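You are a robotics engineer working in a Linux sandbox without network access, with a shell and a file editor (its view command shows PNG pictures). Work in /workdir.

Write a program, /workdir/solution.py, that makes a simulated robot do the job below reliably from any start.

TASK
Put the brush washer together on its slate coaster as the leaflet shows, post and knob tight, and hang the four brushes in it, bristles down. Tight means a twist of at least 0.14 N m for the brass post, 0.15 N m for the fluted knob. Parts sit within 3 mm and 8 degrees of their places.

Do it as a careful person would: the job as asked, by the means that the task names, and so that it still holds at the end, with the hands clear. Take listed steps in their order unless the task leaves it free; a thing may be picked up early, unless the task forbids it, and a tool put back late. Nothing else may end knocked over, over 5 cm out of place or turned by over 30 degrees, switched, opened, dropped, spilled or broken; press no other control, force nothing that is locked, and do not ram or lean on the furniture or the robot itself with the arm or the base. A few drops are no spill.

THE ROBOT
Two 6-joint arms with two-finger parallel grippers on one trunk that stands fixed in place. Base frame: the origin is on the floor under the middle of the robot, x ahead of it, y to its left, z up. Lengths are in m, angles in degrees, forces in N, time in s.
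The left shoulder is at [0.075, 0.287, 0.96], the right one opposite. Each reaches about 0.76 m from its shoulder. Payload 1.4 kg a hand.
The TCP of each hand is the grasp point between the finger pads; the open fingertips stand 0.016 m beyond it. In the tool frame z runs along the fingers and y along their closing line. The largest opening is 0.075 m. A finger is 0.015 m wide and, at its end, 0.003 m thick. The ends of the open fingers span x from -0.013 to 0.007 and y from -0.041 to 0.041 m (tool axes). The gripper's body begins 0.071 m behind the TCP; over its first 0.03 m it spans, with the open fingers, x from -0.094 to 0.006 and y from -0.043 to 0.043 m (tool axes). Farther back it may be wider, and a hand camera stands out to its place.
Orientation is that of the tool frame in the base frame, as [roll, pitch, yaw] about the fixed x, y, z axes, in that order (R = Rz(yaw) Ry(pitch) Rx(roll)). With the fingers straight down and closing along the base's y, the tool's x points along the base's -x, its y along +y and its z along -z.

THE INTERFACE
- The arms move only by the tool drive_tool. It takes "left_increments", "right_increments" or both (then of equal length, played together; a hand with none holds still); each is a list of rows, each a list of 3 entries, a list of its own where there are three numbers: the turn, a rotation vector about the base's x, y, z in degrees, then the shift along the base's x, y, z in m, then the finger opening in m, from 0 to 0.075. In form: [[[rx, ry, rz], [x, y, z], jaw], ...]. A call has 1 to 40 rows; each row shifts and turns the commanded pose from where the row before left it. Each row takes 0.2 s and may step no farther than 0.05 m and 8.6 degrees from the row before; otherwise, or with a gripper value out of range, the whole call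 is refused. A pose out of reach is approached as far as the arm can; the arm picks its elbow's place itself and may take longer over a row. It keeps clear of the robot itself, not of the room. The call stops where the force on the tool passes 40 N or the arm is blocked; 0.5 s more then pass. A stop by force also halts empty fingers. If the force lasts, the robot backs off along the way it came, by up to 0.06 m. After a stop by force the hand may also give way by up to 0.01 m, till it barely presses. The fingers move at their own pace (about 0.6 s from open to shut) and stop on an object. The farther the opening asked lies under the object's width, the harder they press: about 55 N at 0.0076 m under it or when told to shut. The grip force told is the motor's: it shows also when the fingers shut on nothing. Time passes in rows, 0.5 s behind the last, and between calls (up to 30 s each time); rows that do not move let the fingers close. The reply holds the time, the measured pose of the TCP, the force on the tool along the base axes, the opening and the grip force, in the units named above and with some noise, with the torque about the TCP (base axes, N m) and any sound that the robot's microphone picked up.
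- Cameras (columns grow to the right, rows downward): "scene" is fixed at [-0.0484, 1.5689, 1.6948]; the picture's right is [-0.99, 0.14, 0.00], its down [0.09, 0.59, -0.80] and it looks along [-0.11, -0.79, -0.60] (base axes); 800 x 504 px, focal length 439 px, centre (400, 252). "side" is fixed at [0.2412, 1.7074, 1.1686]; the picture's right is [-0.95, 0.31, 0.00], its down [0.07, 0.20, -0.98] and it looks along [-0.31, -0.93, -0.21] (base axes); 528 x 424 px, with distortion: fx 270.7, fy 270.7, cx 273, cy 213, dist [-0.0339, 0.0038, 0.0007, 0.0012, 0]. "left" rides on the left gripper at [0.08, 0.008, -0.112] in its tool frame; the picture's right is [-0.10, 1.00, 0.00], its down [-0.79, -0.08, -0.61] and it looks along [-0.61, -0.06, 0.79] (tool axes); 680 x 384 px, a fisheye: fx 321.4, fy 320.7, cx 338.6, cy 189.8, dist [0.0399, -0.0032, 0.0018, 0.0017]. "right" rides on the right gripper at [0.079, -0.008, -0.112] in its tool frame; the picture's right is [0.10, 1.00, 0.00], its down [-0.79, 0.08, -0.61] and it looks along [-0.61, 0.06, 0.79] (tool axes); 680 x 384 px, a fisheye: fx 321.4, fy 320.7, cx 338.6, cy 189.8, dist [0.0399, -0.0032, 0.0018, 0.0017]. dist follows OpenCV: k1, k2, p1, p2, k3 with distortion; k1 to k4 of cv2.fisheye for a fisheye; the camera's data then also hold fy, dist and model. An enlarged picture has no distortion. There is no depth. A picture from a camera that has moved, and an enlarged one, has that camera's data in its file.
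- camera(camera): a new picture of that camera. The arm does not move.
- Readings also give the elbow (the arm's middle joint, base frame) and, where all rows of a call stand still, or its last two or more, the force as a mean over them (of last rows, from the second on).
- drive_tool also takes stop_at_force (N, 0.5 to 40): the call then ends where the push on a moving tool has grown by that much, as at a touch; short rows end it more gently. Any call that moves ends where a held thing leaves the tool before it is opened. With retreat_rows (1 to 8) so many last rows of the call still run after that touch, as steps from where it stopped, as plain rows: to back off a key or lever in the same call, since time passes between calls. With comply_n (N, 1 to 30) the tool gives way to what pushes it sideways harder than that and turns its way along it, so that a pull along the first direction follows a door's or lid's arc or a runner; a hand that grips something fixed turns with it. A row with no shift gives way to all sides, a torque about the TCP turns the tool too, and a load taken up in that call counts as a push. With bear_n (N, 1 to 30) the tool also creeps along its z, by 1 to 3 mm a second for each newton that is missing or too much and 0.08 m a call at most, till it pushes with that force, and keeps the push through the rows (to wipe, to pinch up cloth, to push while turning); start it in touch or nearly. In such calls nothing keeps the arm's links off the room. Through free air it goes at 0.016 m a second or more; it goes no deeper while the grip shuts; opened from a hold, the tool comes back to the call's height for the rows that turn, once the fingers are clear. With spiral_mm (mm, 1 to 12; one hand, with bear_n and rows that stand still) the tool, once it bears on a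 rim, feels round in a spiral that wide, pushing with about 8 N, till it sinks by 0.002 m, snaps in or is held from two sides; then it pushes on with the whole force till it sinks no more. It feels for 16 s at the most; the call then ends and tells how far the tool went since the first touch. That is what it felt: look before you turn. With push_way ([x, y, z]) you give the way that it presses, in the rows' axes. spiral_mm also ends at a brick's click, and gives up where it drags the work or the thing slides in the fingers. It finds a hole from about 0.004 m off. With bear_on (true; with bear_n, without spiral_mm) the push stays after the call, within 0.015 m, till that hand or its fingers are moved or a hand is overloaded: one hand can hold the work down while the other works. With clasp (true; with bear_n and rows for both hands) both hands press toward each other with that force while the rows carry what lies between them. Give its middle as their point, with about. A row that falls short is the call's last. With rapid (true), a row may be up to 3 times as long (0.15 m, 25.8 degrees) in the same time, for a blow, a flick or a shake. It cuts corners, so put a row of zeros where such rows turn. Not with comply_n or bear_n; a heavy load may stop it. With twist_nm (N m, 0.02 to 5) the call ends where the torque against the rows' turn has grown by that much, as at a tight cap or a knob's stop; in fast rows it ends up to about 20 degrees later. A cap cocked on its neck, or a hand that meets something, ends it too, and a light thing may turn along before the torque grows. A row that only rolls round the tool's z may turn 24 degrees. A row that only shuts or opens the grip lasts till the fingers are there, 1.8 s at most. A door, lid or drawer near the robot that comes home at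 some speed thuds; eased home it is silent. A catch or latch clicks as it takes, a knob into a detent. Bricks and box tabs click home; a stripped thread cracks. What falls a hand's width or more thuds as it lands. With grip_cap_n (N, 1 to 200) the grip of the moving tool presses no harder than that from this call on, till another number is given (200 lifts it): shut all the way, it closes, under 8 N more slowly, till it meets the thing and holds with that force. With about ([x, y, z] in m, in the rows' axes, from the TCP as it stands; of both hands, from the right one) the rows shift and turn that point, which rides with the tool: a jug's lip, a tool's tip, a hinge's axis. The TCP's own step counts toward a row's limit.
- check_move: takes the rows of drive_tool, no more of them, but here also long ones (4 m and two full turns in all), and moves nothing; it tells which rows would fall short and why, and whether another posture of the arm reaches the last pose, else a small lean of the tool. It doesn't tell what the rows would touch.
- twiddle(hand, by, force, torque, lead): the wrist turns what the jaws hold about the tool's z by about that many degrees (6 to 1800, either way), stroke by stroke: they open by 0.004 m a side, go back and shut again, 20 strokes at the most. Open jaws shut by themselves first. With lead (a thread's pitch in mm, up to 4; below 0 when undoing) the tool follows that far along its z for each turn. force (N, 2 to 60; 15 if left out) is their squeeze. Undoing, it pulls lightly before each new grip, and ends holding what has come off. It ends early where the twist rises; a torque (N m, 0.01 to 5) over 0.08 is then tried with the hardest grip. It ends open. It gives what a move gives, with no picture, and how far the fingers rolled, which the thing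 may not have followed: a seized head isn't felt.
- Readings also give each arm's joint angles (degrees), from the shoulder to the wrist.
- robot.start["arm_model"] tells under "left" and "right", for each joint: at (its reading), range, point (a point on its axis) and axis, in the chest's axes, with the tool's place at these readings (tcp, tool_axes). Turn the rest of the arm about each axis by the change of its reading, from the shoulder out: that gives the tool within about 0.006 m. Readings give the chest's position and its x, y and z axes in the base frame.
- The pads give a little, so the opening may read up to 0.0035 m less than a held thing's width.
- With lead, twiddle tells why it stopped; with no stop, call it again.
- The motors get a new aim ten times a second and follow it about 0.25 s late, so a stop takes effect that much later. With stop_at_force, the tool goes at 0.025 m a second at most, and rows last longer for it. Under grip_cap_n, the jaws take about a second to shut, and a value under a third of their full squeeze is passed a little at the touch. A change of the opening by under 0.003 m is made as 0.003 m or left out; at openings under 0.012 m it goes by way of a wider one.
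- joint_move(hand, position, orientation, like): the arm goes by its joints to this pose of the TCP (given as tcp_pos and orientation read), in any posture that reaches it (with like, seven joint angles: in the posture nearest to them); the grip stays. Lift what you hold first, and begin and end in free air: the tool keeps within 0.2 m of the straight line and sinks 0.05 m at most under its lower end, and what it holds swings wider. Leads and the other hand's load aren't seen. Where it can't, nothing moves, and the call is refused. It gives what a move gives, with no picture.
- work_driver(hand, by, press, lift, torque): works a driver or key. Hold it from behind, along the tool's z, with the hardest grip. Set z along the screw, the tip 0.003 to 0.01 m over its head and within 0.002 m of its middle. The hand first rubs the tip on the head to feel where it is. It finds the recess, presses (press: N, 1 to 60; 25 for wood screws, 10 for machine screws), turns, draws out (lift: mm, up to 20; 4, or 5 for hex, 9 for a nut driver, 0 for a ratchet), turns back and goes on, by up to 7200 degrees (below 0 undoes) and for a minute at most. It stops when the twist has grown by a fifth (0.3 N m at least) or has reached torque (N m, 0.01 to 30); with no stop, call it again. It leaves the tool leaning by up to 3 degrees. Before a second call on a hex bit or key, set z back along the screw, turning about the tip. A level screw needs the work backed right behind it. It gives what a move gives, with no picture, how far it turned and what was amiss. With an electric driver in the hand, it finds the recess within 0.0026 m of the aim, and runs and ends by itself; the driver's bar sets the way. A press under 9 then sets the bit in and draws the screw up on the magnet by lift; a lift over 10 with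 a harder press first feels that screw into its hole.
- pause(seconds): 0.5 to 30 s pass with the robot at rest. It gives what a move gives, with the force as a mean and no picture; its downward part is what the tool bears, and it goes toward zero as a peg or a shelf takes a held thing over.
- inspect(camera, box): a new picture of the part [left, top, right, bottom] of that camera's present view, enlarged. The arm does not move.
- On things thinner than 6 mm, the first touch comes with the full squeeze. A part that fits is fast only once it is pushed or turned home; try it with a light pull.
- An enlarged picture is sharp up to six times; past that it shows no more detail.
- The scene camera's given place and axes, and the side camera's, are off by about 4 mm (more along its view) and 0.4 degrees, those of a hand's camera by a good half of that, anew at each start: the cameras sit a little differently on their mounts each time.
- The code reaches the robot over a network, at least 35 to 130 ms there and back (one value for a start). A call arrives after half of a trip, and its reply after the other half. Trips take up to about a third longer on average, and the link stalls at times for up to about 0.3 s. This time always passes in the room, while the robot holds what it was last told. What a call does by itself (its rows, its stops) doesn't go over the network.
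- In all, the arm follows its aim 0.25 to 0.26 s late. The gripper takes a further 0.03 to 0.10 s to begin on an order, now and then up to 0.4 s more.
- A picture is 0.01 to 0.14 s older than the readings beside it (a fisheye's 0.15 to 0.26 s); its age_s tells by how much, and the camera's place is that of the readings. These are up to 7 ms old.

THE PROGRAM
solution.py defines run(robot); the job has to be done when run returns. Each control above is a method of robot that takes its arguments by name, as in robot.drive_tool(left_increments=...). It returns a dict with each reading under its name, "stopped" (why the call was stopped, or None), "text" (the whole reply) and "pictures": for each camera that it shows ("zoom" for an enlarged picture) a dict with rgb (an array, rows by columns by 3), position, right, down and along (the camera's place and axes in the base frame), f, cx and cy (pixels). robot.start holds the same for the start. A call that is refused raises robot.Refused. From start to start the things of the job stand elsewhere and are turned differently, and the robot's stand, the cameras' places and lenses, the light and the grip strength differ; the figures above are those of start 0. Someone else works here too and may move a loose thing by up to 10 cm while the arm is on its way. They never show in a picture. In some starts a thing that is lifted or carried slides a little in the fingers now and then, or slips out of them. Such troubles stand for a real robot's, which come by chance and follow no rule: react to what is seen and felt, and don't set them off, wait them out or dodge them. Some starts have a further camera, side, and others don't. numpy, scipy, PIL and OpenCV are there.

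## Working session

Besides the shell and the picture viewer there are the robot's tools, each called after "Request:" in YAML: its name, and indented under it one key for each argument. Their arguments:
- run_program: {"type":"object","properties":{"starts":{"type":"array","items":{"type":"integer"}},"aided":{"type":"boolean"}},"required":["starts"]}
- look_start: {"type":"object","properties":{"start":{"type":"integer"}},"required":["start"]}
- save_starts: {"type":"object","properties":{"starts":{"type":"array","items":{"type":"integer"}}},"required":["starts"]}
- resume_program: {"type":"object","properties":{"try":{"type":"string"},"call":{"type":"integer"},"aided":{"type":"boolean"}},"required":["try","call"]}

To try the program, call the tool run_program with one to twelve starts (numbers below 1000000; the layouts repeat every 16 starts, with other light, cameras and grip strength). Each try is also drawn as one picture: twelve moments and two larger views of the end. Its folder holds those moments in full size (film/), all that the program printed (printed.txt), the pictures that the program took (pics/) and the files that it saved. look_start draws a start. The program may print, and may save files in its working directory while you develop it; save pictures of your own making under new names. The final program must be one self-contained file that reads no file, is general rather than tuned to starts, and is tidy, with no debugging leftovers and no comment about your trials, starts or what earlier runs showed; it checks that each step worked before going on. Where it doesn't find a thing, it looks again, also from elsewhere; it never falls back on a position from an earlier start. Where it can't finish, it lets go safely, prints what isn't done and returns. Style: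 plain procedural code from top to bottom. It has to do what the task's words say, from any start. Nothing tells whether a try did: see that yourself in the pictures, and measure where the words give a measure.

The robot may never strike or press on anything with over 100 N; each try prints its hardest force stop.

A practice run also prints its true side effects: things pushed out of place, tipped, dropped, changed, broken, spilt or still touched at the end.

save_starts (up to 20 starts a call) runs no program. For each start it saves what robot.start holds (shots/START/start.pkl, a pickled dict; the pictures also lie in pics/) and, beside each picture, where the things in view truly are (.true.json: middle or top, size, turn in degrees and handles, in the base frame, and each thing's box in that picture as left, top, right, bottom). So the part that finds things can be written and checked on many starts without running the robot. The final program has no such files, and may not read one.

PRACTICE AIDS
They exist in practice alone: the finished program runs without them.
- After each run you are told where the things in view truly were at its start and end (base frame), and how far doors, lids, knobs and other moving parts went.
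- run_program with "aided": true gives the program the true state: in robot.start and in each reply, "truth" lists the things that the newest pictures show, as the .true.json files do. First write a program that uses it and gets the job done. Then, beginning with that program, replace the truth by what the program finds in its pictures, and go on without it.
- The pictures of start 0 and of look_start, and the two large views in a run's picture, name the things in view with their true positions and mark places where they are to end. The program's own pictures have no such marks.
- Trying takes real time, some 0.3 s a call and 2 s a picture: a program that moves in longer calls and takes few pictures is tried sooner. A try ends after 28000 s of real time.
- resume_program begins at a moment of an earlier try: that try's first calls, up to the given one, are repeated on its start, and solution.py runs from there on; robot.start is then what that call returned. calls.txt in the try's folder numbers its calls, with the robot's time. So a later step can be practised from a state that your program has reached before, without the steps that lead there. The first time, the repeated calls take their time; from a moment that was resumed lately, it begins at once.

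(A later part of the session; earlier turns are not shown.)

```bash
cd /workdir && cat src/45_clearance.py src/50_motion.py
```

```text
# ---------------------------------------------------------------- keeping clear

def beads(corners, step, radius=0.0):
    """Balls (x, y, z, radius) along a line through corners."""
    points = np.concatenate([np.linspace(a, b, int(norm(np.subtract(b, a)) / step) + 1, endpoint=False)
                             for a, b in zip(corners, corners[1:])] + [corners[-1:]])
    return np.column_stack([points, np.full(len(points), radius)])


FINGER_SIDE = [(6, 24, -66), (6, 24, -50), (6, 13, -29), (6, 7.5, -12), (6, 2.7, 16), (-7, 2.7, 16), (-28, 8, -8),
               (-45, 13, -27), (-66, 20, -43), (-94, 24, -52), (-94, 24, -66)]
FINGER_BALLS = np.concatenate([beads(FINGER_SIDE, 7), beads([(x, 0, z) for x, _, z in FINGER_SIDE], 7),
                               beads([(-82, 12, -59), (-6, 12, -59)], 13, 12)]) * MM
BODY_BALLS = np.concatenate([
    beads([(x, y, -81) for x, y in ((-83, -33), (-83, 33), (-5, 33), (-5, -33), (-83, -33))], 17, 12),
    beads([(-44, 0, -100), (-44, 0, -172)], 19, 31), beads([(-5, 0, -123), (65, 0, -123)], 15, 9),
    [[-80, 0, -98, 18], [86, 0, -118, 24]]]) * MM
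BAR_FRONT, BAR_TOP = 0.163, 0.892


def moved_balls(T, balls):
    return np.column_stack([apply(T, balls[:, :3]), balls[:, 3]])


def hand_balls(T, jaw):
    finger = FINGER_BALLS + [0, jaw / 2, 0, 0]
    return moved_balls(T, np.concatenate([BODY_BALLS, finger, finger * [1, -1, 1, 1]]))


def link_balls(hand, T):
    """The upper arm with its foot, and the forearm with the wrist."""
    points, axes, _ = chain(hand, joints(hand, T))
    bend, motor = (points[2] + points[3]) / 2 + 0.02 * UP, points[4] + 0.065 * SIDE[hand] * axes[4]
    return (beads([points[0] - 0.06 * UP, points[1], points[2]], 0.04, 0.042),
            np.concatenate([beads([points[2], bend, points[3]], 0.04, 0.044),
                            beads([points[3], motor, points[4]], 0.03, 0.037)]))


def thing_balls(name, T):
    balls = []
    for x, y, _, r, foot, top in shape_of(name)["tubes"]:
        if r > 8:
            a = np.linspace(0, 2 * np.pi, int(r / 2) + 4)
            balls += [np.column_stack([x + r * np.cos(a), y + r * np.sin(a), z + 0 * a, 0 * a]) for z in (foot, top)]
        else:
            balls.append(beads([(x, y, foot), (x, y, top)], 8, r))
    return moved_balls(T, np.concatenate(balls) * MM)


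def gap_between(a, b):
    return float((np.linalg.norm(a[:, None, :3] - b[:, :3], axis=2) - a[:, 3:] - b[:, 3]).min())


def gap_to_thing(balls, name, T):
    if np.linalg.norm(balls[:, :3] - T[:3, 3], axis=1).min() > 0.25:
        return 0.1
    p = apply(inv(T), balls[:, :3])
    x, y, inner, outer, foot, top = (np.array(shape_of(name)["tubes"]) * MM).T[:, :, None]
    r = np.hypot(p[:, 0] - x, p[:, 1] - y)
    across = np.maximum(r - outer, np.where(inner > 0.02, inner - r, -1))
    along = np.maximum(foot - p[:, 2], p[:, 2] - top)
    gap = np.hypot(np.maximum(across, 0), np.maximum(along, 0)) + np.minimum(np.maximum(across, along), 0)
    return float((gap - balls[:, 3]).min())


def parts():
    return [name for name in THINGS if kind(name) not in ("camera", "fingers") and not lost(name)]


def surroundings(hand, without=(), other_arm=True):
    """What a hand has to keep clear of: the poses of the parts and the balls of the other arm."""
    other = OTHER[hand]
    things = {name: pose(name) for name in parts() if name not in without and name != S[hand]["holds"]}
    arm = np.concatenate([hand_balls(pose(other), 0.075)[::3], moved_balls(pose(other), BODY_BALLS),
                          *link_balls(other, pose(other))])
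    return {"things": things, "arm": arm if other_arm else None}


def gap_to_bar(balls):
    return float((np.maximum(balls[:, 0] - BAR_FRONT, balls[:, 2] - BAR_TOP) - balls[:, 3]).min())


def clearance(hand, T, jaw, room, load=None):
    """The least gap that the hand at T, and a load of balls in its frame, leave to anything."""
    balls, (upper, fore) = hand_balls(T, jaw), link_balls(hand, T)
    body = balls[:len(BODY_BALLS)]
    gaps = [gap_between(body, upper) - 0.005, gap_between(body[-1:], fore)]
    balls = np.concatenate([balls, fore] + ([] if load is None else [moved_balls(T, load)]))
    gaps += [(balls[:, 2] - balls[:, 3]).min() - TABLE, gap_to_bar(balls)]
    gaps += [gap_to_thing(balls, name, at) for name, at in room["things"].items()]
    if room["arm"] is not None:
        gaps.append(gap_between(np.concatenate([body, balls[len(body)::6], fore]), room["arm"]) - 0.02)
    return min(gaps)


def load_of(hand):
    name = S[hand]["holds"]
    return thing_balls(name, inv(pose(hand)) @ pose(name)) if name else None


# ---------------------------------------------------------------- moving

def tool_reading(reply, hand):
    roll, pitch, yaw = reply[hand + "_orientation"]
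    return frame(rz(yaw) @ ry(pitch) @ rx(roll), reply[hand + "_tcp_pos"])


def take_reply(reply):
    S["reply"] = reply
    for hand in SIDE:
        note_reading(hand, tool_reading(reply, hand))
        S[hand]["width"] = max(0.0, reply[hand + "_gripper_width"])
    return reply


def in_steps(start, poses, step, turn):
    """The poses with as many more between them as the limits of a row call for."""
    fine = []
    for A, B in zip([start] + poses, poses):
        spin = np.degrees(norm(rotvec(B[:3, :3] @ A[:3, :3].T)))
        count = int(max(1, np.ceil(norm(B[:3, 3] - A[:3, 3]) / step), np.ceil(spin / turn)))
        fine += [between(A, B, (i + 1) / count) for i in range(count)]
    return fine


def drive(hand, poses, jaw=None, rest=0, step=0.04, turn=8.4, **options):
    """Sends the commanded pose (as it reads) through poses, and then lets it rest for some rows."""
    arm = S[hand]
    arm["jaw"] = arm["jaw"] if jaw is None else float(np.clip(jaw, 0, 0.075))
    poses = [arm["aim"]] + in_steps(arm["aim"], poses, step, turn)
    poses += poses[-1:] * rest
    rows = [[np.degrees(rotvec(B[:3, :3] @ A[:3, :3].T)).tolist(), (B - A)[:3, 3].tolist(), arm["jaw"]]
            for A, B in zip(poses, poses[1:])]
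    for first in range(0, len(rows), 40):
        reply = take_reply(S["robot"].drive_tool(**{hand + "_increments": rows[first:first + 40]}, **options))
        arm["aim"] = poses[min(first + 40, len(rows))]
        note_text(reply)  # dev
        short = re.search(r"as far as the arm can: row (\d+)", reply["text"])
        if reply["stopped"]:
            for side in SIDE:
                S[side]["aim"] = S[side]["read"]
            raise Trouble(reply["stopped"])
        if short:
            row = first + int(short[1])
            arm["aim"] = between(poses[row - 1], poses[row], 0.5)
            if norm((arm["aim"] - arm["read"])[:3, 3]) < 0.03:
                arm["aim"] = arm["read"]
            raise Trouble("a pose was out of reach of the %s arm" % hand)


def set_jaw(hand, jaw):
    drive(hand, [], jaw, rest=1)


def move(hand, T, jaw=None, step=0.02, **options):
    """Goes straight to a true pose."""
    drive(hand, [reading_for(hand, T)], jaw, step=step, **options)


def nudge(hand, way, spin=(0, 0, 0), point=None, **options):
    """Shifts the command by way and turns it by spin about a point."""
    aim = S[hand]["aim"]
    lever = np.zeros(3) if point is None else pose(hand)[:3, 3] - point
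    drive(hand, [frame(rot(spin) @ aim[:3, :3], aim[:3, 3] + way + np.cross(spin, lever))], step=0.008, **options)


def settle(hand, T, within=0.8 * MM, point=(0, 0, 0), tries=5, height=1.0):
    """Makes up for the joints' friction till a point of the tool's frame is where T would have it."""
    for turn in range(tries + 1):
        now = pose(hand)
        way, spin = apply(T, point) - apply(now, point), rotvec(T[:3, :3] @ now[:3, :3].T)
        done = norm(way * [1, 1, 1 / height]) < within and norm(spin) < np.radians(1.2)
        if done or turn == tries or norm(S[hand]["aim"][:3, 3] - S[hand]["read"][:3, 3]) > 0.02:
            return done
        nudge(hand, way, spin * (norm(spin) > np.radians(0.6)), apply(now, point))


def by_joints(hand, stops):
    """Poses along straight lines in joint space through the stops."""
    poses = []
    for A, B in zip(stops, stops[1:]):
        a, b = joints(hand, A), joints(hand, B)
        count = int(max(norm(B[:3, 3] - A[:3, 3]) / 0.028, abs(b - a).max() / 6.5,
                        np.degrees(norm(rotvec(B[:3, :3] @ A[:3, :3].T))) / 7)) + 1
        poses += [chain(hand, a + (b - a) * (i + 1) / count)[2] for i in range(count)]
    return poses


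def raised(hand, T, height):
    """The pose at least so high, and drawn in as far as the arm's reach needs."""
    for back in np.arange(0, 0.2, 0.015):
        way = max(0, height - T[2, 3]) * UP - back * rz(azimuth(hand, T[:3, 3]))[:, 0]
        if slack(hand, shift(*way) @ T) > 2:
            return shift(*way) @ T
    return T


def route(hand, goal, jaw, margin=0.02):
    """The lowest way to the goal that keeps clear of everything, or failing that the clearest one."""
    start, room, load = pose(hand), surroundings(hand), load_of(hand)
    ends = [(T, clearance(hand, T, jaw, room, load)) for T in (start, goal)]
    low = min(start[2, 3], goal[2, 3])
    ways = [[]] + [[raised(hand, start, z), raised(hand, goal, z)] for z in np.arange(low + 0.02, 1.1, 0.025)]
    ways += [[raised(hand, start, z), frame(attitude(azimuth(hand, T[:3, 3]), 30), arm_base(hand) + vec(0, 0, z - 0.96)
                                            + 0.36 * rz(azimuth(hand, T[:3, 3]))[:, 0]), raised(hand, goal, z)]
             for z in (0.98, 1.06) for T in (start, goal)]
    best = -1, None
    for way in ways:
        poses, worst = by_joints(hand, [start] + way + [goal]), 1
        for T in poses:
            wanted = min([margin] + [gap - 0.002 + 0.15 * norm(T[:3, 3] - end[:3, 3]) for end, gap in ends])
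            worst = min(worst, clearance(hand, T, jaw, room, load) - wanted)
            if worst < best[0]:
                break
        if worst >= 0:
            return poses
        best = max(best, (worst, poses), key=cost)
    log("  no clear route", best[0])  # dev
    if best[0] < -0.6 * margin:
        raise Trouble("no clear way for the %s arm" % hand)
    return best[1]


def park_pose(hand):
    return frame(attitude(45 * SIDE[hand], 20), vec(0.3, 0.53 * SIDE[hand], 1.0))


def follow(hand, poses, jaw=None):
    drive(hand, [reading_for(hand, T) for T in poses], jaw, rest=1, step=0.05)


def park(hand):
    follow(hand, route(hand, park_pose(hand), S[hand]["width"]))


def travel(hand, goal, jaw=None):
    """Takes the hand to a true pose through free air; the other arm first makes way if need be."""
    other = OTHER[hand]
    width = S[hand]["width"] if jaw is None else max(jaw, S[hand]["width"])
    arm_only = dict(surroundings(hand), things={})
    if not S[other]["holds"] and any(
            clearance(hand, T, width, arm_only) < min(0.03, clearance(hand, T, width, dict(arm_only, arm=None)))
            for T in by_joints(hand, [pose(hand), goal])[::-2]):
        park(other)
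    follow(hand, route(hand, goal, width), jaw)


def begin(robot):
    S.clear()
    THINGS.clear()
    S.update(robot=robot, taken=[], x=np.zeros(0), P=np.zeros((0, 0)))
    for hand, side in SIDE.items():
        read, pic = tool_reading(robot.start, hand), robot.start["pictures"][hand]
        S[hand] = {"states": new_states(ARM_SPREAD), "read": read, "aim": read, "jaw": 0.075, "holds": None,
                   "bias": np.zeros(6),
                   "lens": {key: value for key, value in pic.items() if key != "rgb"},
                   "mount": inv(read) @ camera_pose(pic)}
        along = unit([-0.609, -0.0597 * side, 0.791])
        down = unit(np.cross(along, [-0.0975 * side, 0.9952, 0]))
        mount = frame(np.stack([np.cross(down, along), down, along], 1), [0.0795, 0.0077 * side, -0.1121])
        put("camera " + hand, hand, mount, spread(0.2, [1.5, 1.5, 3.2]))
        put("fingers " + hand, hand, np.eye(4), np.zeros(6))
    take_reply(robot.start)
```

```bash
cd /workdir && cat src/60_handling.py src/62_placing.py
```

```text
# ---------------------------------------------------------------- planning how to carry a part

# Per part, in mm: its width in the grip, the fingers' play round it, how far beyond the TCP its axis lies,
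# and the height of that point (of the holder and the knob: of the fingertips).
GRIP = {"pot": (8, 24, 4, 46), "sieve": (18, 20, 6, 32), "post": (16, 22, 4, 40), "holder": (22, 22, 8, 12),
        "knob": (26, 22, 8, 2.5), "brush": (11.5, 16, 7, 134)}
# What it sits on, and in mm: at what height, at what height it first meets it, and at what height it is let go.
SEAT = {"pot": ("coaster", 16, 23, 16), "sieve": ("pot", 4, 56, 4), "post": ("pot", 44, 55, 49),
        "holder": ("post", 52, 85, 52), "knob": ("post", 74, 85, 81), "brush": ("holder", -66, 10, -61)}


def opening(name):
    width, play = GRIP[kind(name)][:2]
    return (width + play) * MM


def grasp(name, lean, spin):
    """The tool's pose in a part's frame, its fingers leaning so far from the part's axis."""
    depth, height = GRIP[kind(name)][2:]
    if kind(name) in ("holder", "knob"):
        height += (16 - depth) * np.cos(np.radians(lean)) + 6 * abs(np.sin(np.radians(lean)))
    return frame(attitude(spin, lean), (0, 0, height * MM)) @ shift(z=-depth * MM)


def off_table(name, T):
    """The tool's pose, raised a little if the fingertips would touch the table."""
    corners = apply(T, [(x, y * (opening(name) / 2 + 0.003), 0.016) for x in (0.006, -0.007) for y in (-1, 1)])
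    return shift(z=float(np.clip(TABLE + 1.2 * MM - corners[:, 2].min(), 0, 0.008))) @ T


def grip_pose(name, at, lean, spin):
    return off_table(name, at @ grasp(name, lean, spin))


def seat(name, lift=0.0):
    """Where a part belongs, or that far above."""
    on, height = SEAT[kind(name)][:2]
    x, y = RINGS[THINGS[name]["ring"]] if kind(name) == "brush" else (0, 0)
    return pose(on) @ shift(x * MM, y * MM, height * MM + lift)


def entry(name):
    return (SEAT[kind(name)][2] - SEAT[kind(name)][1]) * MM


def release(name):
    return (SEAT[kind(name)][3] - SEAT[kind(name)][1]) * MM


def withdrawn(T):
    return shift(z=0.02) @ T @ shift(z=-0.03)


def cost_of(hand, poses, jaw, room):
    """How awkward it is to pass through these poses; infinite where it can't be done."""
    free = gap = 1e3
    for T in poses:
        free = min(free, slack(hand, T))
        if free < 3:
            return np.inf
    for T in poses:
        gap = min(gap, clearance(hand, T, jaw, room))
        if gap < 0.001:
            return np.inf
    q = joints(hand, poses[0])
    return max(0, 16 - free) / 6 + max(0, 0.012 - gap) / 0.006 + (q[5] / 80) ** 2 + ((q[4] - 90) / 50) ** 2


def cost(option):
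    return option[0]


def leans(name, at):
    if at[2, 2] > 0.7 and kind(name) != "brush":
        return range(10, 65, 5)
    return range(20 if at[2, 2] > 0.3 else 55, 130, 5)


def best_take(hand, name, at, lean, room):
    """The cost and the spin of the best way to take a part that is at a pose."""
    options = [(np.inf, 0)]
    level = heading(at[2, :2] * -1)
    for spin in range(30, 390, 60) if name == "post" and at[2, 2] > 0.7 else level + np.arange(0, 360, 15):
        T = grip_pose(name, at, lean, spin)
        if T[2, 2] < -0.4 and abs(T[2, 1]) < 0.3:
            poses = [T, T @ shift(z=-0.03), T @ shift(z=-0.06), shift(z=0.04) @ T]
            options.append((cost_of(hand, poses, opening(name), room) + (T[2, 1] / 0.25) ** 2, spin))
    return min(options)


def best_give(hand, name, G, room):
    """The cost of the best way to put a part in its place when it is held at G, and the pose above that place."""
    options = []
    for yaw in range(0, 360, 15):
        T = frame(rz(yaw), seat(name, release(name))[:3, 3]) @ G
        poses = [T, shift(z=entry(name) - release(name) + 0.02) @ T, withdrawn(T)]
        options.append((cost_of(hand, poses, (GRIP[kind(name)][0] + 10) * MM, room), poses[1]))
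    return min(options, key=cost)


def lean_cost(name, lean):
    return ((lean - (65 if kind(name) == "brush" else 20)) / 25) ** 2


def give_costs(name):
    rooms = {hand: surroundings(hand, [name], other_arm=False) for hand in SIDE}
    return {(hand, lean): best_give(hand, name, grasp(name, lean, 0), rooms[hand])[0] + lean_cost(name, lean)
            for hand in SIDE for lean in leans(name, pose(name))}


def plan_carry(name, at, gives):
    """The cost, hand, lean and spin of the best way to carry a part from a pose to its place."""
    best = np.inf, None, None, None
    for (hand, lean), give in sorted(gives.items(), key=lambda item: item[1]):
        if give < best[0]:
            take, spin = best_take(hand, name, at, lean, surroundings(hand, [name], other_arm=False))
            best = min(best, (take + give, hand, lean, spin), key=cost)
    return best


def on_table(name, R, x, y):
    """The pose of a part that rests on the table, turned so, with its grip over a point."""
    at = frame(R, vec(x, y, 0) - R[:, 2] * GRIP[kind(name)][3] * MM)
    balls = thing_balls(name, at)
    return shift(z=TABLE - (balls[:, 2] - balls[:, 3]).min()) @ at


def free_spots(hand, name, R, G):
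    """Places on the table where a hand can put down a part that it holds at G, best first, with their costs."""
    room, now, spots = surroundings(hand, [name], other_arm=False), pose(name), []
    taken = np.array(S["taken"] + [(9, 9, 0, 0)])
    for x, y, turn in itertools.product(np.arange(0.27, 0.52, 0.04), np.arange(-0.52, 0.53, 0.04), range(0, 360, 30)):
        at = on_table(name, rz(turn) @ R, x, y)
        T = at @ G
        if slack(hand, T) > 8 and slack(hand, shift(z=0.04) @ T) > 8:
            balls = thing_balls(name, at)
            gap = min([gap_between(balls, taken), balls[:, 0].min() - 0.21, 0.58 - balls[:, 0].max()]
                      + [gap_to_thing(balls, *item) for item in room["things"].items()])
            if gap > 0.02:
                q = joints(hand, T)
                spots.append((max(0, 0.05 - gap) / 0.02 + norm((at - now)[:2, 3]) / 0.4 + (q[5] / 90) ** 2, at))
    return sorted(spots, key=cost)


def plan_relay(name, gives):
    """The cost, hand, lean and spin for taking a part, and where to put it down for a better grip."""
    best = np.inf, None, None, None, None
    for hand in SIDE:
        room = surroundings(hand, [name], other_arm=False)
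        take, spin, lean = min(best_take(hand, name, pose(name), lean, room) + (lean,)
                               for lean in leans(name, pose(name)))
        if take < best[0]:
            G = inv(pose(name)) @ grip_pose(name, pose(name), lean, spin)
            spots = free_spots(hand, name, pose(name)[:3, :3], G)
            few = dict(sorted(gives.items(), key=lambda item: item[1])[:6])
            for total, at in spots[::len(spots) // 60 + 1]:
                total += take + cost_of(hand, [off_table(name, at @ G)], opening(name), room)
                if total + min(few.values()) < best[0]:
                    best = min(best, (total + plan_carry(name, at, few)[0], hand, lean, spin, at), key=cost)
    return best


# ---------------------------------------------------------------- taking and placing parts

def in_hand(hand, name):
    """Takes a part to be gripped, and so to lie midway between the pads."""
    THINGS[name]["resting"] = pose(name)[:3, :3]
    attach(name, hand)
    at = THINGS[name]["at"]
    point = apply(at, inv(at)[2, 3] * UP)
    at = shift(y=-point[1]) @ turn_about(point, swing(at[:3, 2], at[:3, 2] * [1, 0, 1])) @ at
    put(name, hand, at, np.zeros(6))
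    loosen(name, spread([0.5, 1.5, 0.5], [1.2, 0.3, 1.2]), pose(hand))
    S[hand]["holds"] = name


def gripping(hand, name):
    return -5 < S[hand]["width"] / MM - GRIP[kind(name)][0] < 3


def check_hold(hand, name):
    """Measures how a part sits in the fingers, where it may have slid."""
    for slide in (1, 3):
        loosen(name, slide * spread([0.15, 3, 0.15], [2, 0, 2]), pose(hand))
        if gripping(hand, name) and look(hand, [name]):
            return
    raise Trouble("the %s is not in the hand as it should be" % name)


def confirm(hand, name):
    """Makes sure that a part is still where it was."""
    before = pose(name)
    if not look(hand, [name]):
        THINGS[name]["lost"] = True
        raise Trouble("the %s is not where it was" % name)
    if norm((pose(name) - before)[:3, 3]) > 0.025:
        raise Trouble("the %s has moved" % name)


def pick(hand, name, lean, spin):
    travel(hand, grip_pose(name, pose(name), lean, spin) @ shift(z=-0.06), opening(name))
    confirm(hand, name)
    move(hand, grip_pose(name, pose(name), lean, spin) @ shift(z=-0.014))
    confirm(hand, name)
    settle(hand, grip_pose(name, pose(name), lean, spin), 1.2 * MM)
    set_jaw(hand, 0)
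    log("gripped", name, S[hand]["width"], logo(inv(grip_pose(name, pose(name), lean, spin)) @ pose(hand)) * ([57.3] * 3 + [1000] * 3))  # dev
    if not gripping(hand, name):
        set_jaw(hand, opening(name))
        THINGS[name]["lost"] = True
        raise Trouble("the fingers missed the " + name)
    in_hand(hand, name)
    move(hand, shift(z=0.04) @ pose(hand), step=0.012)
    check_hold(hand, name)


def let_go(hand, name, on):
    set_jaw(hand, (GRIP[kind(name)][0] + 10) * MM)
    S[hand]["holds"] = None
    attach(name, on)
    loosen(name, spread(1, 1.0))
    move(hand, withdrawn(pose(hand)))


def set_down(hand, name, at):
    """Puts a held part on the table."""
    def over(height):
        return shift(z=height) @ off_table(name, at @ inv(pose(name)) @ pose(hand))

    travel(hand, over(0.035))
    check_hold(hand, name)
    move(hand, over(0.01))
    for height in (0.003, -0.001, -0.003):
        nudge(hand, (over(height) - pose(hand))[:3, 3], rotvec(over(0)[:3, :3] @ pose(hand)[:3, :3].T))
    drive(hand, [], (GRIP[kind(name)][0] + 4) * MM, rest=6)
    let_go(hand, name, None)
    put(name, None, on_table(name, at[:3, :3], *apply(pose(name), GRIP[kind(name)][3] * MM * UP)[:2]), spread(2.5, 3))
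    confirm(hand, name)


def fetch(name):
    """Takes a part in a grip that will do for putting it in its place, by way of the table if need be."""
    for _ in range(3):
        gives = give_costs(name)
        direct = plan_carry(name, pose(name), gives)
        relay = plan_relay(name, gives) if cost(direct) > 4 else direct
        log("plan", name, direct, relay[:4])  # dev
        if cost(min(direct, relay, key=cost)) == np.inf:
            break
        if cost(direct) <= cost(relay):
            pick(direct[1], name, *direct[2:])
            return direct[1]
        pick(relay[1], name, *relay[2:4])
        set_down(relay[1], name, relay[4])
    raise Trouble("no way to carry the " + name)


def view_pose(point, yaw, tilt, distance):
    """The tool's pose from which its camera sees a point over the fingertips."""
    R = attitude(yaw, tilt)
    return frame(R, point - R @ (vec(0.08, 0, -0.112) + distance * ry(-24)[:, 2]))


def watch(hand, point):
    """Brings a hand to where its camera has a clear view of a point."""
    room, options = surroundings(hand), []
    for turn, tilt, distance in itertools.product(range(-80, 81, 20), (0, 15, 30, 45), (0.26, 0.32, 0.4, 0.5)):
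        T = view_pose(point, azimuth(hand, point) + turn, tilt, distance)
        if slack(hand, T) > 8 and clearance(hand, T, 0.075, room) > 0.035:
            sight = beads([apply(T, vec(0.08, 0, -0.112)), point], 0.02)
            blocked = max(0, 0.04 - gap_between(sight, room["arm"]))
            options.append((distance / 0.1 + blocked / 0.008 + (turn / 60) ** 2 + ((tilt - 30) / 30) ** 2, T))
    if not options:
        raise Trouble("no view for the %s hand" % hand)
    travel(hand, min(options, key=cost)[1], 0.075)


def stack(name):
    """The parts that a part comes to sit on, from the top down."""
    below = SEAT[kind(name)][0]
    return [below] + (stack(below) if below in SEAT else [])


def look_at_joint(eye, name):
    """Measures a part together with what it goes on; tells whether both were seen."""
    below = [part for part in stack(name) if part != "post" or name == "holder"][:2]
    seen = look(eye, [name] + below, np.concatenate([extent(part, 3) for part in (name, below[below[0] == "post"])]))
    return name in seen and len(seen) > 1


def miss(name):
    """How far a part is from its place: sideways, upward and in degrees."""
    off = inv(seat(name)) @ pose(name)
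    return norm(off[:2, 3]), off[2, 3], angle(off[:3, 2], UP)


def step_to(hand, name, lift):
    """Moves a held part upright over its place, to so far above it."""
    now, goal = pose(name), seat(name, lift)
    spin = rotvec(swing(now[:3, 2], goal[:3, 2]))
    nudge(hand, (goal - now)[:3, 3], spin * (norm(spin) > np.radians(0.5)), now[:3, 3])
    off = inv(seat(name)) @ pose(name)  # dev
    log("   step", "%.1f" % (lift / MM), off[:3, 3] / MM, "%.1f" % miss(name)[2], "lag", (S[hand]["aim"] - S[hand]["read"])[:3, 3] / MM, S["reply"][hand + "_ft_force"])  # dev


def line_up(hand, eye, name):
    """Brings a held part to just over where it enters."""
    within = (1.5 if kind(name) in ("brush", "pot") else 0.8) * MM
    for lifts in ((0.012, 0.008), (0.005, 0.003), (0.002,), (0.002,), (0.002,), ()):
        if not look_at_joint(eye, name):
            THINGS["coaster"]["lost"] = not look(eye, stack(name)[:-3:-1])
            raise Trouble("the %s and its place are not both in sight" % name)
        if len(lifts) < 2 and miss(name)[0] < within:
            return
        for lift in lifts:
            step_to(hand, name, entry(name) + lift)


def lower(hand, eye, name):
    """Lets a part down into its place; tells whether it went in."""
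    lifts = np.linspace(entry(name) - 0.003, release(name) - 0.001, 2 + int((entry(name) - release(name)) / 0.015))
    for count, lift in enumerate([*lifts, lifts[-1]]):
        step_to(hand, name, lift)
        if miss(name)[1] > lift + 0.007:
            break
        if kind(name) == "brush" and count % 2:
            look_at_joint(eye, name)
    loosen(name, spread(0.5, 1.5))
    return look_at_joint(eye, name) and miss(name)[1] < release(name) + (0.006 if kind(name) == "brush" else 0.0025)


def take_as_seated(name, lift=0.0):
    on, height = SEAT[kind(name)][:2]
    turn = heading((inv(pose(on)) @ pose(name))[:3, 0])
    play = {"pot": 0.8, "sieve": 0.4, "holder": 0.4, "brush": 1.0}.get(kind(name), 0.1)
    put(name, on, inv(pose(on)) @ seat(name, lift) @ frame(rz(turn)),
        spread([0.2, 0.2, 2 * (name in ("holder", "post"))], [play, play, 0.2 + lift / MM / 4]))


def put_in(hand, name):
    """Puts a held part in its place, or on its thread."""
    awkward, over = best_give(hand, name, inv(pose(name)) @ pose(hand), surroundings(hand, [name], other_arm=False))
    if awkward == np.inf:
        raise Trouble("the %s can't be put in with this grip" % name)
    travel(hand, over)
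    check_hold(hand, name)
    eye = OTHER[hand] if kind(name) == "brush" else hand
    if eye != hand:
        watch(eye, seat(name, entry(name) + 0.02)[:3, 3])
    for _ in range(3):
        line_up(hand, eye, name)
        if lower(hand, eye, name):
            break
        step_to(hand, name, entry(name) + 0.015)
        check_hold(hand, name)
    else:
        raise Trouble("the %s does not go in" % name)
    let_go(hand, name, SEAT[kind(name)][0])
    lift = release(name) * (name in THREADED)
    THINGS[name]["at"] = THINGS[name]["at"] @ shift(z=lift - miss(name)[1])
    seen = look_at_joint(eye, name)
    log("placed", name, seen, miss(name))  # dev
    if not seen or miss(name)[0] > 0.006 or miss(name)[1] > lift + 0.0025 or miss(name)[2] > 7:
        attach(name, None)
        THINGS[name]["lost"] = not seen
        raise Trouble("the %s does not sit in its place" % name)
    take_as_seated(name, lift)


def choose_ring(name):
    """Gives a brush the free ring that would be hardest to get at once the others are taken."""
    free = [ring for ring in range(4) if ring not in [thing.get("ring") for other, thing in THINGS.items()
                                                      if other != name and thing["on"] == "holder"]]
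    hand = min(SIDE, key=lambda side: norm(pose(name)[:3, 3] - arm_base(side)))
    room, places, hardness = surroundings(hand, [name], other_arm=False), {}, {}
    for ring in free:
        THINGS[name]["ring"] = ring
        places["brush in %d" % ring] = seat(name)
    for ring in free:
        THINGS[name]["ring"] = ring
        things = {**room["things"], **{key: at for key, at in places.items() if key != "brush in %d" % ring}}
        hardness[ring] = sum(min(9, cost(best_give(hand, name, grasp(name, lean, 0), dict(room, things=things))))
                             for lean in (65, 85))
    THINGS[name]["ring"] = max(free, key=hardness.get)
    log("rings", hardness)  # dev
```

```bash
cd /workdir && cat src/70_screwing.py src/90_dev.py dev/x2.py; cat off.py; cat lg
```

```text
# ---------------------------------------------------------------- screwing

THREADED = ("post", "knob")
PITCH = 1.25 * MM
GIVE = vec(0.72, 0.8, 0.9, 6.1, 6.1, 5.9)
LIGHT, FIRM = 2.5, 19.0


def wrench(name, lean, yaw):
    """The tool's pose for turning a part that stands on its thread."""
    return frame(p=pose(name)[:3, 3] - 3 * MM * (name == "knob") * UP) @ grasp(name, lean, yaw)


def turning_jaw(name):
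    return (GRIP[name][0] + 15) * MM


def pressing(hand, T, push):
    """The command that makes the soft joints (GIVE: degrees per N m) push straight down with the tool at T."""
    read = reading_for(hand, T)
    q = joints(hand, read)
    points, axes, nominal = chain(hand, q)
    torques = (np.cross(apply(nominal, 0.005 * UP) - points, -push * UP) * axes).sum(1)
    return chain(hand, q + GIVE * torques)[2] @ inv(nominal) @ read


def can_turn(hand, name, T, push, room):
    if slack(hand, T) < 6 or clearance(hand, T, turning_jaw(name), room) < 0.004:
        return False
    command = pressing(hand, T, push)
    return slack(hand, command) > 6 and gap_to_bar(hand_balls(command, 0.03)) > 0.003


def plan_strokes(name, push, span):
    """The hand, the part, the lean, and the headings (up to span apart) between which it can be turned."""
    options = []
    for hand, lean in itertools.product(SIDE, (0, 10, 20, 30, 40)):
        room = surroundings(hand, [name], other_arm=False)
        middle = azimuth(hand, pose(name)[:3, 3])
        yaws = np.array([yaw for yaw in middle + np.arange(-100, 101, 10)
                         if can_turn(hand, name, wrench(name, lean, yaw), push, room)])
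        run = max(np.split(yaws, np.flatnonzero(np.diff(yaws) > 11) + 1), key=len)
        if len(run) > 4:
            width = min(span, run[-1] - run[0])
            centre = np.clip(middle, run[0] + width / 2, run[-1] - width / 2)
            near = norm((pose(hand) - pose(name))[:3, 3]) < 0.12
            free = slack(hand, withdrawn(wrench(name, lean, centre)))
            if free > 5:
                options.append((abs(lean - 12) + 3 * max(0, 20 - free) - width / 2 - 8 * near,
                                hand, name, lean, centre - width / 2, centre + width / 2))
    if not options:
        raise Trouble("no way to turn the " + name)
    log("strokes", min(options))  # dev
    return min(options)[1:]


def yaw_of(hand):
    return heading(pose(hand)[:3, 1]) - 90


def sweep(hand, name, lean, start, end, step, push=0.0, **options):
    """Swings the hand round the part's axis."""
    yaws = np.linspace(start, end, int(abs(end - start) / step) + 2)[1:]
    drive(hand, [pressing(hand, wrench(name, lean, yaw), push) for yaw in yaws], turn=step + 0.3, step=0.05, **options)


def look_at_thread(hand, name):
    """Measures a part on its thread; the holder may have turned with the knob."""
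    names = [name, "pot", "coaster"]
    pic = take_picture(hand, np.concatenate([extent(part, 3) for part in names[:2]]))
    seen = measure(hand, pic, names)
    if name not in seen or len(seen) < 2:
        THINGS["coaster"]["lost"] = True
        raise Trouble("the %s is out of sight" % name)
    if name == "knob":
        measure_turn(hand, pic, "holder")


def approach_thread(hand, name, lean, low, high):
    travel(hand, withdrawn(wrench(name, lean, (low + high) / 2)), turning_jaw(name))
    look_at_thread(hand, name)
    move(hand, wrench(name, lean, (low + high) / 2))


def leave_thread(hand, name, lean, low, high):
    sweep(hand, name, lean, low, (low + high) / 2, 8)
    move(hand, withdrawn(pose(hand)))


def stroke(hand, name, lean, low, high, push):
    """Grips the part near the heading high and turns it toward low; gives the turn and the twist that was felt."""
    spare = (high - heading(pose(name)[:3, 0]) + 38) % 60 - 8
    start = high - (spare if name == "post" and high - spare - low > 40 else 0)
    sweep(hand, name, lean, start + wrap(yaw_of(hand) - start + 90) - 90, start, 20, rapid=True, rest=1)
    look_at_thread(hand, name)
    settle(hand, wrench(name, lean, start), 1.3 * MM, height=2, tries=3)
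    set_jaw(hand, 0)
    yaw, twists = start, []
    try:
        if not gripping(hand, name):
            raise Trouble("the fingers missed the " + name)
        drive(hand, [pressing(hand, wrench(name, lean, start), push * k / 4) for k in range(1, 5)][3 * (push == LIGHT):], step=0.012)
        for end in np.linspace(start, low, 2 if push == LIGHT else 6)[1:]:
            sweep(hand, name, lean, yaw, end, 8 if push == LIGHT else 5, push)
            yaw = end
            twists.append(S["reply"][hand + "_wrist_torque"][2])
    finally:
        if push > LIGHT:
            drive(hand, [pressing(hand, wrench(name, lean, yaw), push * k / 4) for k in (3, 2, 1, 0)], step=0.012)
        set_jaw(hand, turning_jaw(name))
    turn = (start - yaw_of(hand) + 30) % 360 - 30
    sunk = min(max(miss(name)[1], 0), turn / 360 * PITCH)
    THINGS[name]["at"] = THINGS[name]["at"] @ frame(rz(-turn), (0, 0, -sunk))
    loosen(name, spread([0, 0, 4 * (name == "post")], [0, 0, 0.25]))
    loosen("pot", spread([0.05, 0.05, 0], [0.5, 0.5, 0.02]))
    loosen("coaster", spread(0, [0.3, 0.3, 0]))
    log("   stroke %.0f" % turn, "push", push, "twist", twists, "h %.2f" % (miss(name)[1] / MM), dev_turns())  # dev
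    return turn, float(np.mean(twists[-3:]))


def screw_home(name):
    """Runs a part down its thread, then tightens it while pressing the pot into the coaster so that it holds."""
    plan = plan_strokes(name, LIGHT, 190)
    approach_thread(*plan)
    left = (miss(name)[1] / PITCH + 0.1) * 360
    while left > 0 or miss(name)[1] > 0.5 * MM:
        if left < -3 * 360:
            raise Trouble("the %s does not go down its thread" % name)
        left -= max(20, stroke(*plan, FIRM if DEV.get("firm") == int(left / 190) else LIGHT)[0])
    firm_plan = plan_strokes(name, FIRM, 130)
    if firm_plan[:3] != plan[:3]:
        leave_thread(*plan)
        approach_thread(*firm_plan)
    checkpoint(name + "down")  # dev
    if not any(stroke(*firm_plan, FIRM)[1] > 0.3 for _ in range(6)):
        raise Trouble("the %s does not get tight" % name)
    leave_thread(*firm_plan)
    look_at_thread(firm_plan[0], name)
    if miss(name)[1] > 0.0015:
        raise Trouble("the %s is tight before it is down" % name)
    take_as_seated(name)


import pickle, time
from PIL import Image
np.set_printoptions(precision=2, suppress=True, linewidth=220)
DEV = {"n": 0, "t0": time.time(), "file": None}


def log(*a):
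    if DEV["file"] is None:
        DEV["file"] = open("log.txt", "w")
    print("[%4.0f|%4.0f]" % (S.get("reply", {}).get("clock", 0), time.time() - DEV["t0"]), *a, file=DEV["file"], flush=True)


def note_text(reply):
    for line in reply["text"].splitlines():
        if not re.match(r"(clock|chest|truth|(left|right)(_| joints allow))", line):
            log("  TEXT", line[:300])


def show(hand, pic, names, result):
    DEV["n"] += 1
    img = ((pic["rgb"] / 255.) ** 0.7 * 255).astype(np.uint8).copy()
    for name in names:
        u, good = pic["dev"][name]
        for p, g in zip(u, good):
            cv2.circle(img, tuple((p * 16).astype(int)), 11, (0, 255, 0) if g > .4 else (255, 0, 255), -1, cv2.LINE_AA, 4)
    Image.fromarray(img[::-1, ::-1]).save("fit%03d.jpg" % DEV["n"], quality=88)
    exp = relative(names, "camera " + hand)[0]
    log("  fit%03d" % DEV["n"], hand, "x%.1f" % (pic["f"] / 321), "sur %.0f" % result["surprise"], " | ".join(
        "%s %.2f/%d d%.1fmm %.1fdeg" % (n, *result["match"][n], norm(a[:3, 3] - b[:3, 3]) / MM, angle(a[:3, 2], b[:3, 2]))
        for n, a, b in zip(names, exp, result["poses"])))


def truth(word, reply=None):
    return [t for t in (reply or S["robot"].start)["truth"] if word in t["name"]]


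def put_truth():
    for name, word in (("coaster", "coaster"), ("pot", "pot"), ("sieve", "sieve"), ("holder", "holder"), ("knob", "knob"), ("post", "brass")):
        t = truth(word)[0]
        put(name, None, frame(rz(t["yaw"] + 30 * (name == "post")), t["centre"][:2] + [t["foot_top_z"][0]]),
            spread([1, 1, 3] if name == "post" else [.05, .05, 2 * (name == "holder")], [1, 1, .1]))
    put("block", "post", shift(z=-0.006), spread(0, 0))
    attach("block", None)
    for i, t in enumerate(truth("wash")):
        R = rz(t["yaw"] + 90) @ ry(90)
        put("brush %d" % i, None, frame(R, np.array(t["centre"]) - R[:, 2] * 0.085), spread([1, 1, 0], 1))


WORDS = {"post": "brass", "brush": "wash", "block": "block"}
CENTRE = {"coaster": 11.5, "pot": 28, "sieve": 20, "post": 42.5, "holder": 11, "knob": 9.5, "brush": 85, "block": 12}


def against_truth(names):
    if not DEV.get("truth"):
        return
    out = []
    for n in names:
        if kind(n) in CENTRE:
            c = apply(pose(n), [0, 0, CENTRE[kind(n)] * MM])
            ts = [t for t in DEV["truth"] if WORDS.get(kind(n), kind(n)) in t["name"]]
            if ts:
                t = min(ts, key=lambda t: norm(c - t["centre"]))
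                out.append("%s %s z%.0f tilt %.0f/%s yaw %s" % (n, np.round((c - t["centre"]) / MM), t["foot_top_z"][0] / MM, angle(pose(n)[:3, 2], UP), t["tilt"], t["yaw"]))
    log("         truth:", " | ".join(out))


def checkpoint(tag):
    state = {k: v for k, v in S.items() if k not in ("robot", "reply")}
    pickle.dump((state, THINGS, S["reply"]["clock"]), open("ck_%s.pkl" % tag, "wb"))
    log("CHECKPOINT", tag, "clock", S["reply"]["clock"])


def restore(robot, blob):
    import base64, zlib
    state, things, _ = pickle.loads(zlib.decompress(base64.b64decode(blob)))
    S.update(state, robot=robot, reply=robot.start)
    THINGS.update(things)


def dev_turns():
    t = {w: [x for x in S["reply"].get("truth", []) if w in x["name"]] for w in ("knob", "holder", "brass", "pot", "coaster")}
    return " ".join("%s %.0f/%d/%.0f" % (w, v[0]["yaw"], v[0]["tilt"], v[0]["foot_top_z"][0] / MM) for w, v in t.items() if v)
def dev_survey():
    for h in SIDE:
        for az, tilt in ((-25, 5), (15, 15)):
            az = az * SIDE[h]
            T = frame(attitude(az, tilt), arm_base(h) + rz(az)[:, 0] * 0.33 + vec(0, 0, 0.0))
            travel(h, T)
            pic = take_picture(h)
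            measure(h, pic, ["fingers " + h])
            measure(h, pic, [n for n in parts() if n != "block"])
        measure(h, take_picture(h, apply(pose(h), [[0, .045, .01], [0, -.045, .01]])), ["fingers " + h])
def run(robot):
    begin(robot); put_truth()
    S["taken"] = [(*apply(pose(b), [0, 0, .085]), 0.045) for b in THINGS if kind(b) == "brush"]
    dev_survey()
    for name in ["pot", "sieve", "post", "holder", "knob"] + ["brush %d" % i for i in range(4)]:
        if kind(name) == "brush":
            choose_ring(name)
        put_in(fetch(name), name)
        checkpoint(name.replace(" ", ""))
        if name in THREADED:
            screw_home(name)
            checkpoint(name + "tight")
    for hand in SIDE:
        park(hand)
import lib, json, pickle, glob
from lib import *
class Fake:
    def __init__(self, s):
        self.start = pickle.load(open(f'shots/{s}/start.pkl','rb'))
        things = []
        for f in sorted(glob.glob(f'shots/{s}/pics/*.true.json'), key=lambda f: 'scene' not in f):
            for t in json.load(open(f))['things']:
                if not any(t['name'] == u['name'] and t['centre'] == u['centre'] for u in things): things.append(t)
        self.start['truth'] = things
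def load(s, upto=0):
    begin(Fake(s)); put_truth()
    for name in ("pot", "sieve", "post", "holder", "knob")[:upto]:
        on, height = SEAT[name][:2]
        put(name, on, shift(z=height * MM), spread(0.1, 0.1))
    for h in SIDE: S[h]["read"] = S[h]["aim"] = park_pose(h)
lib.log = lambda *a: None
#!/bin/bash
# lg RUN [grep -v pattern] [width]
grep -Ev "${2:- fit0| fit[1-9]|truth:}" runs/$1/log.txt | sed -E 's/np\.(float|int)64//g; s/([0-9]\.[0-9]{3})[0-9]+/\1/g; s/  +/ /g' | cut -c1-${3:-220}
```

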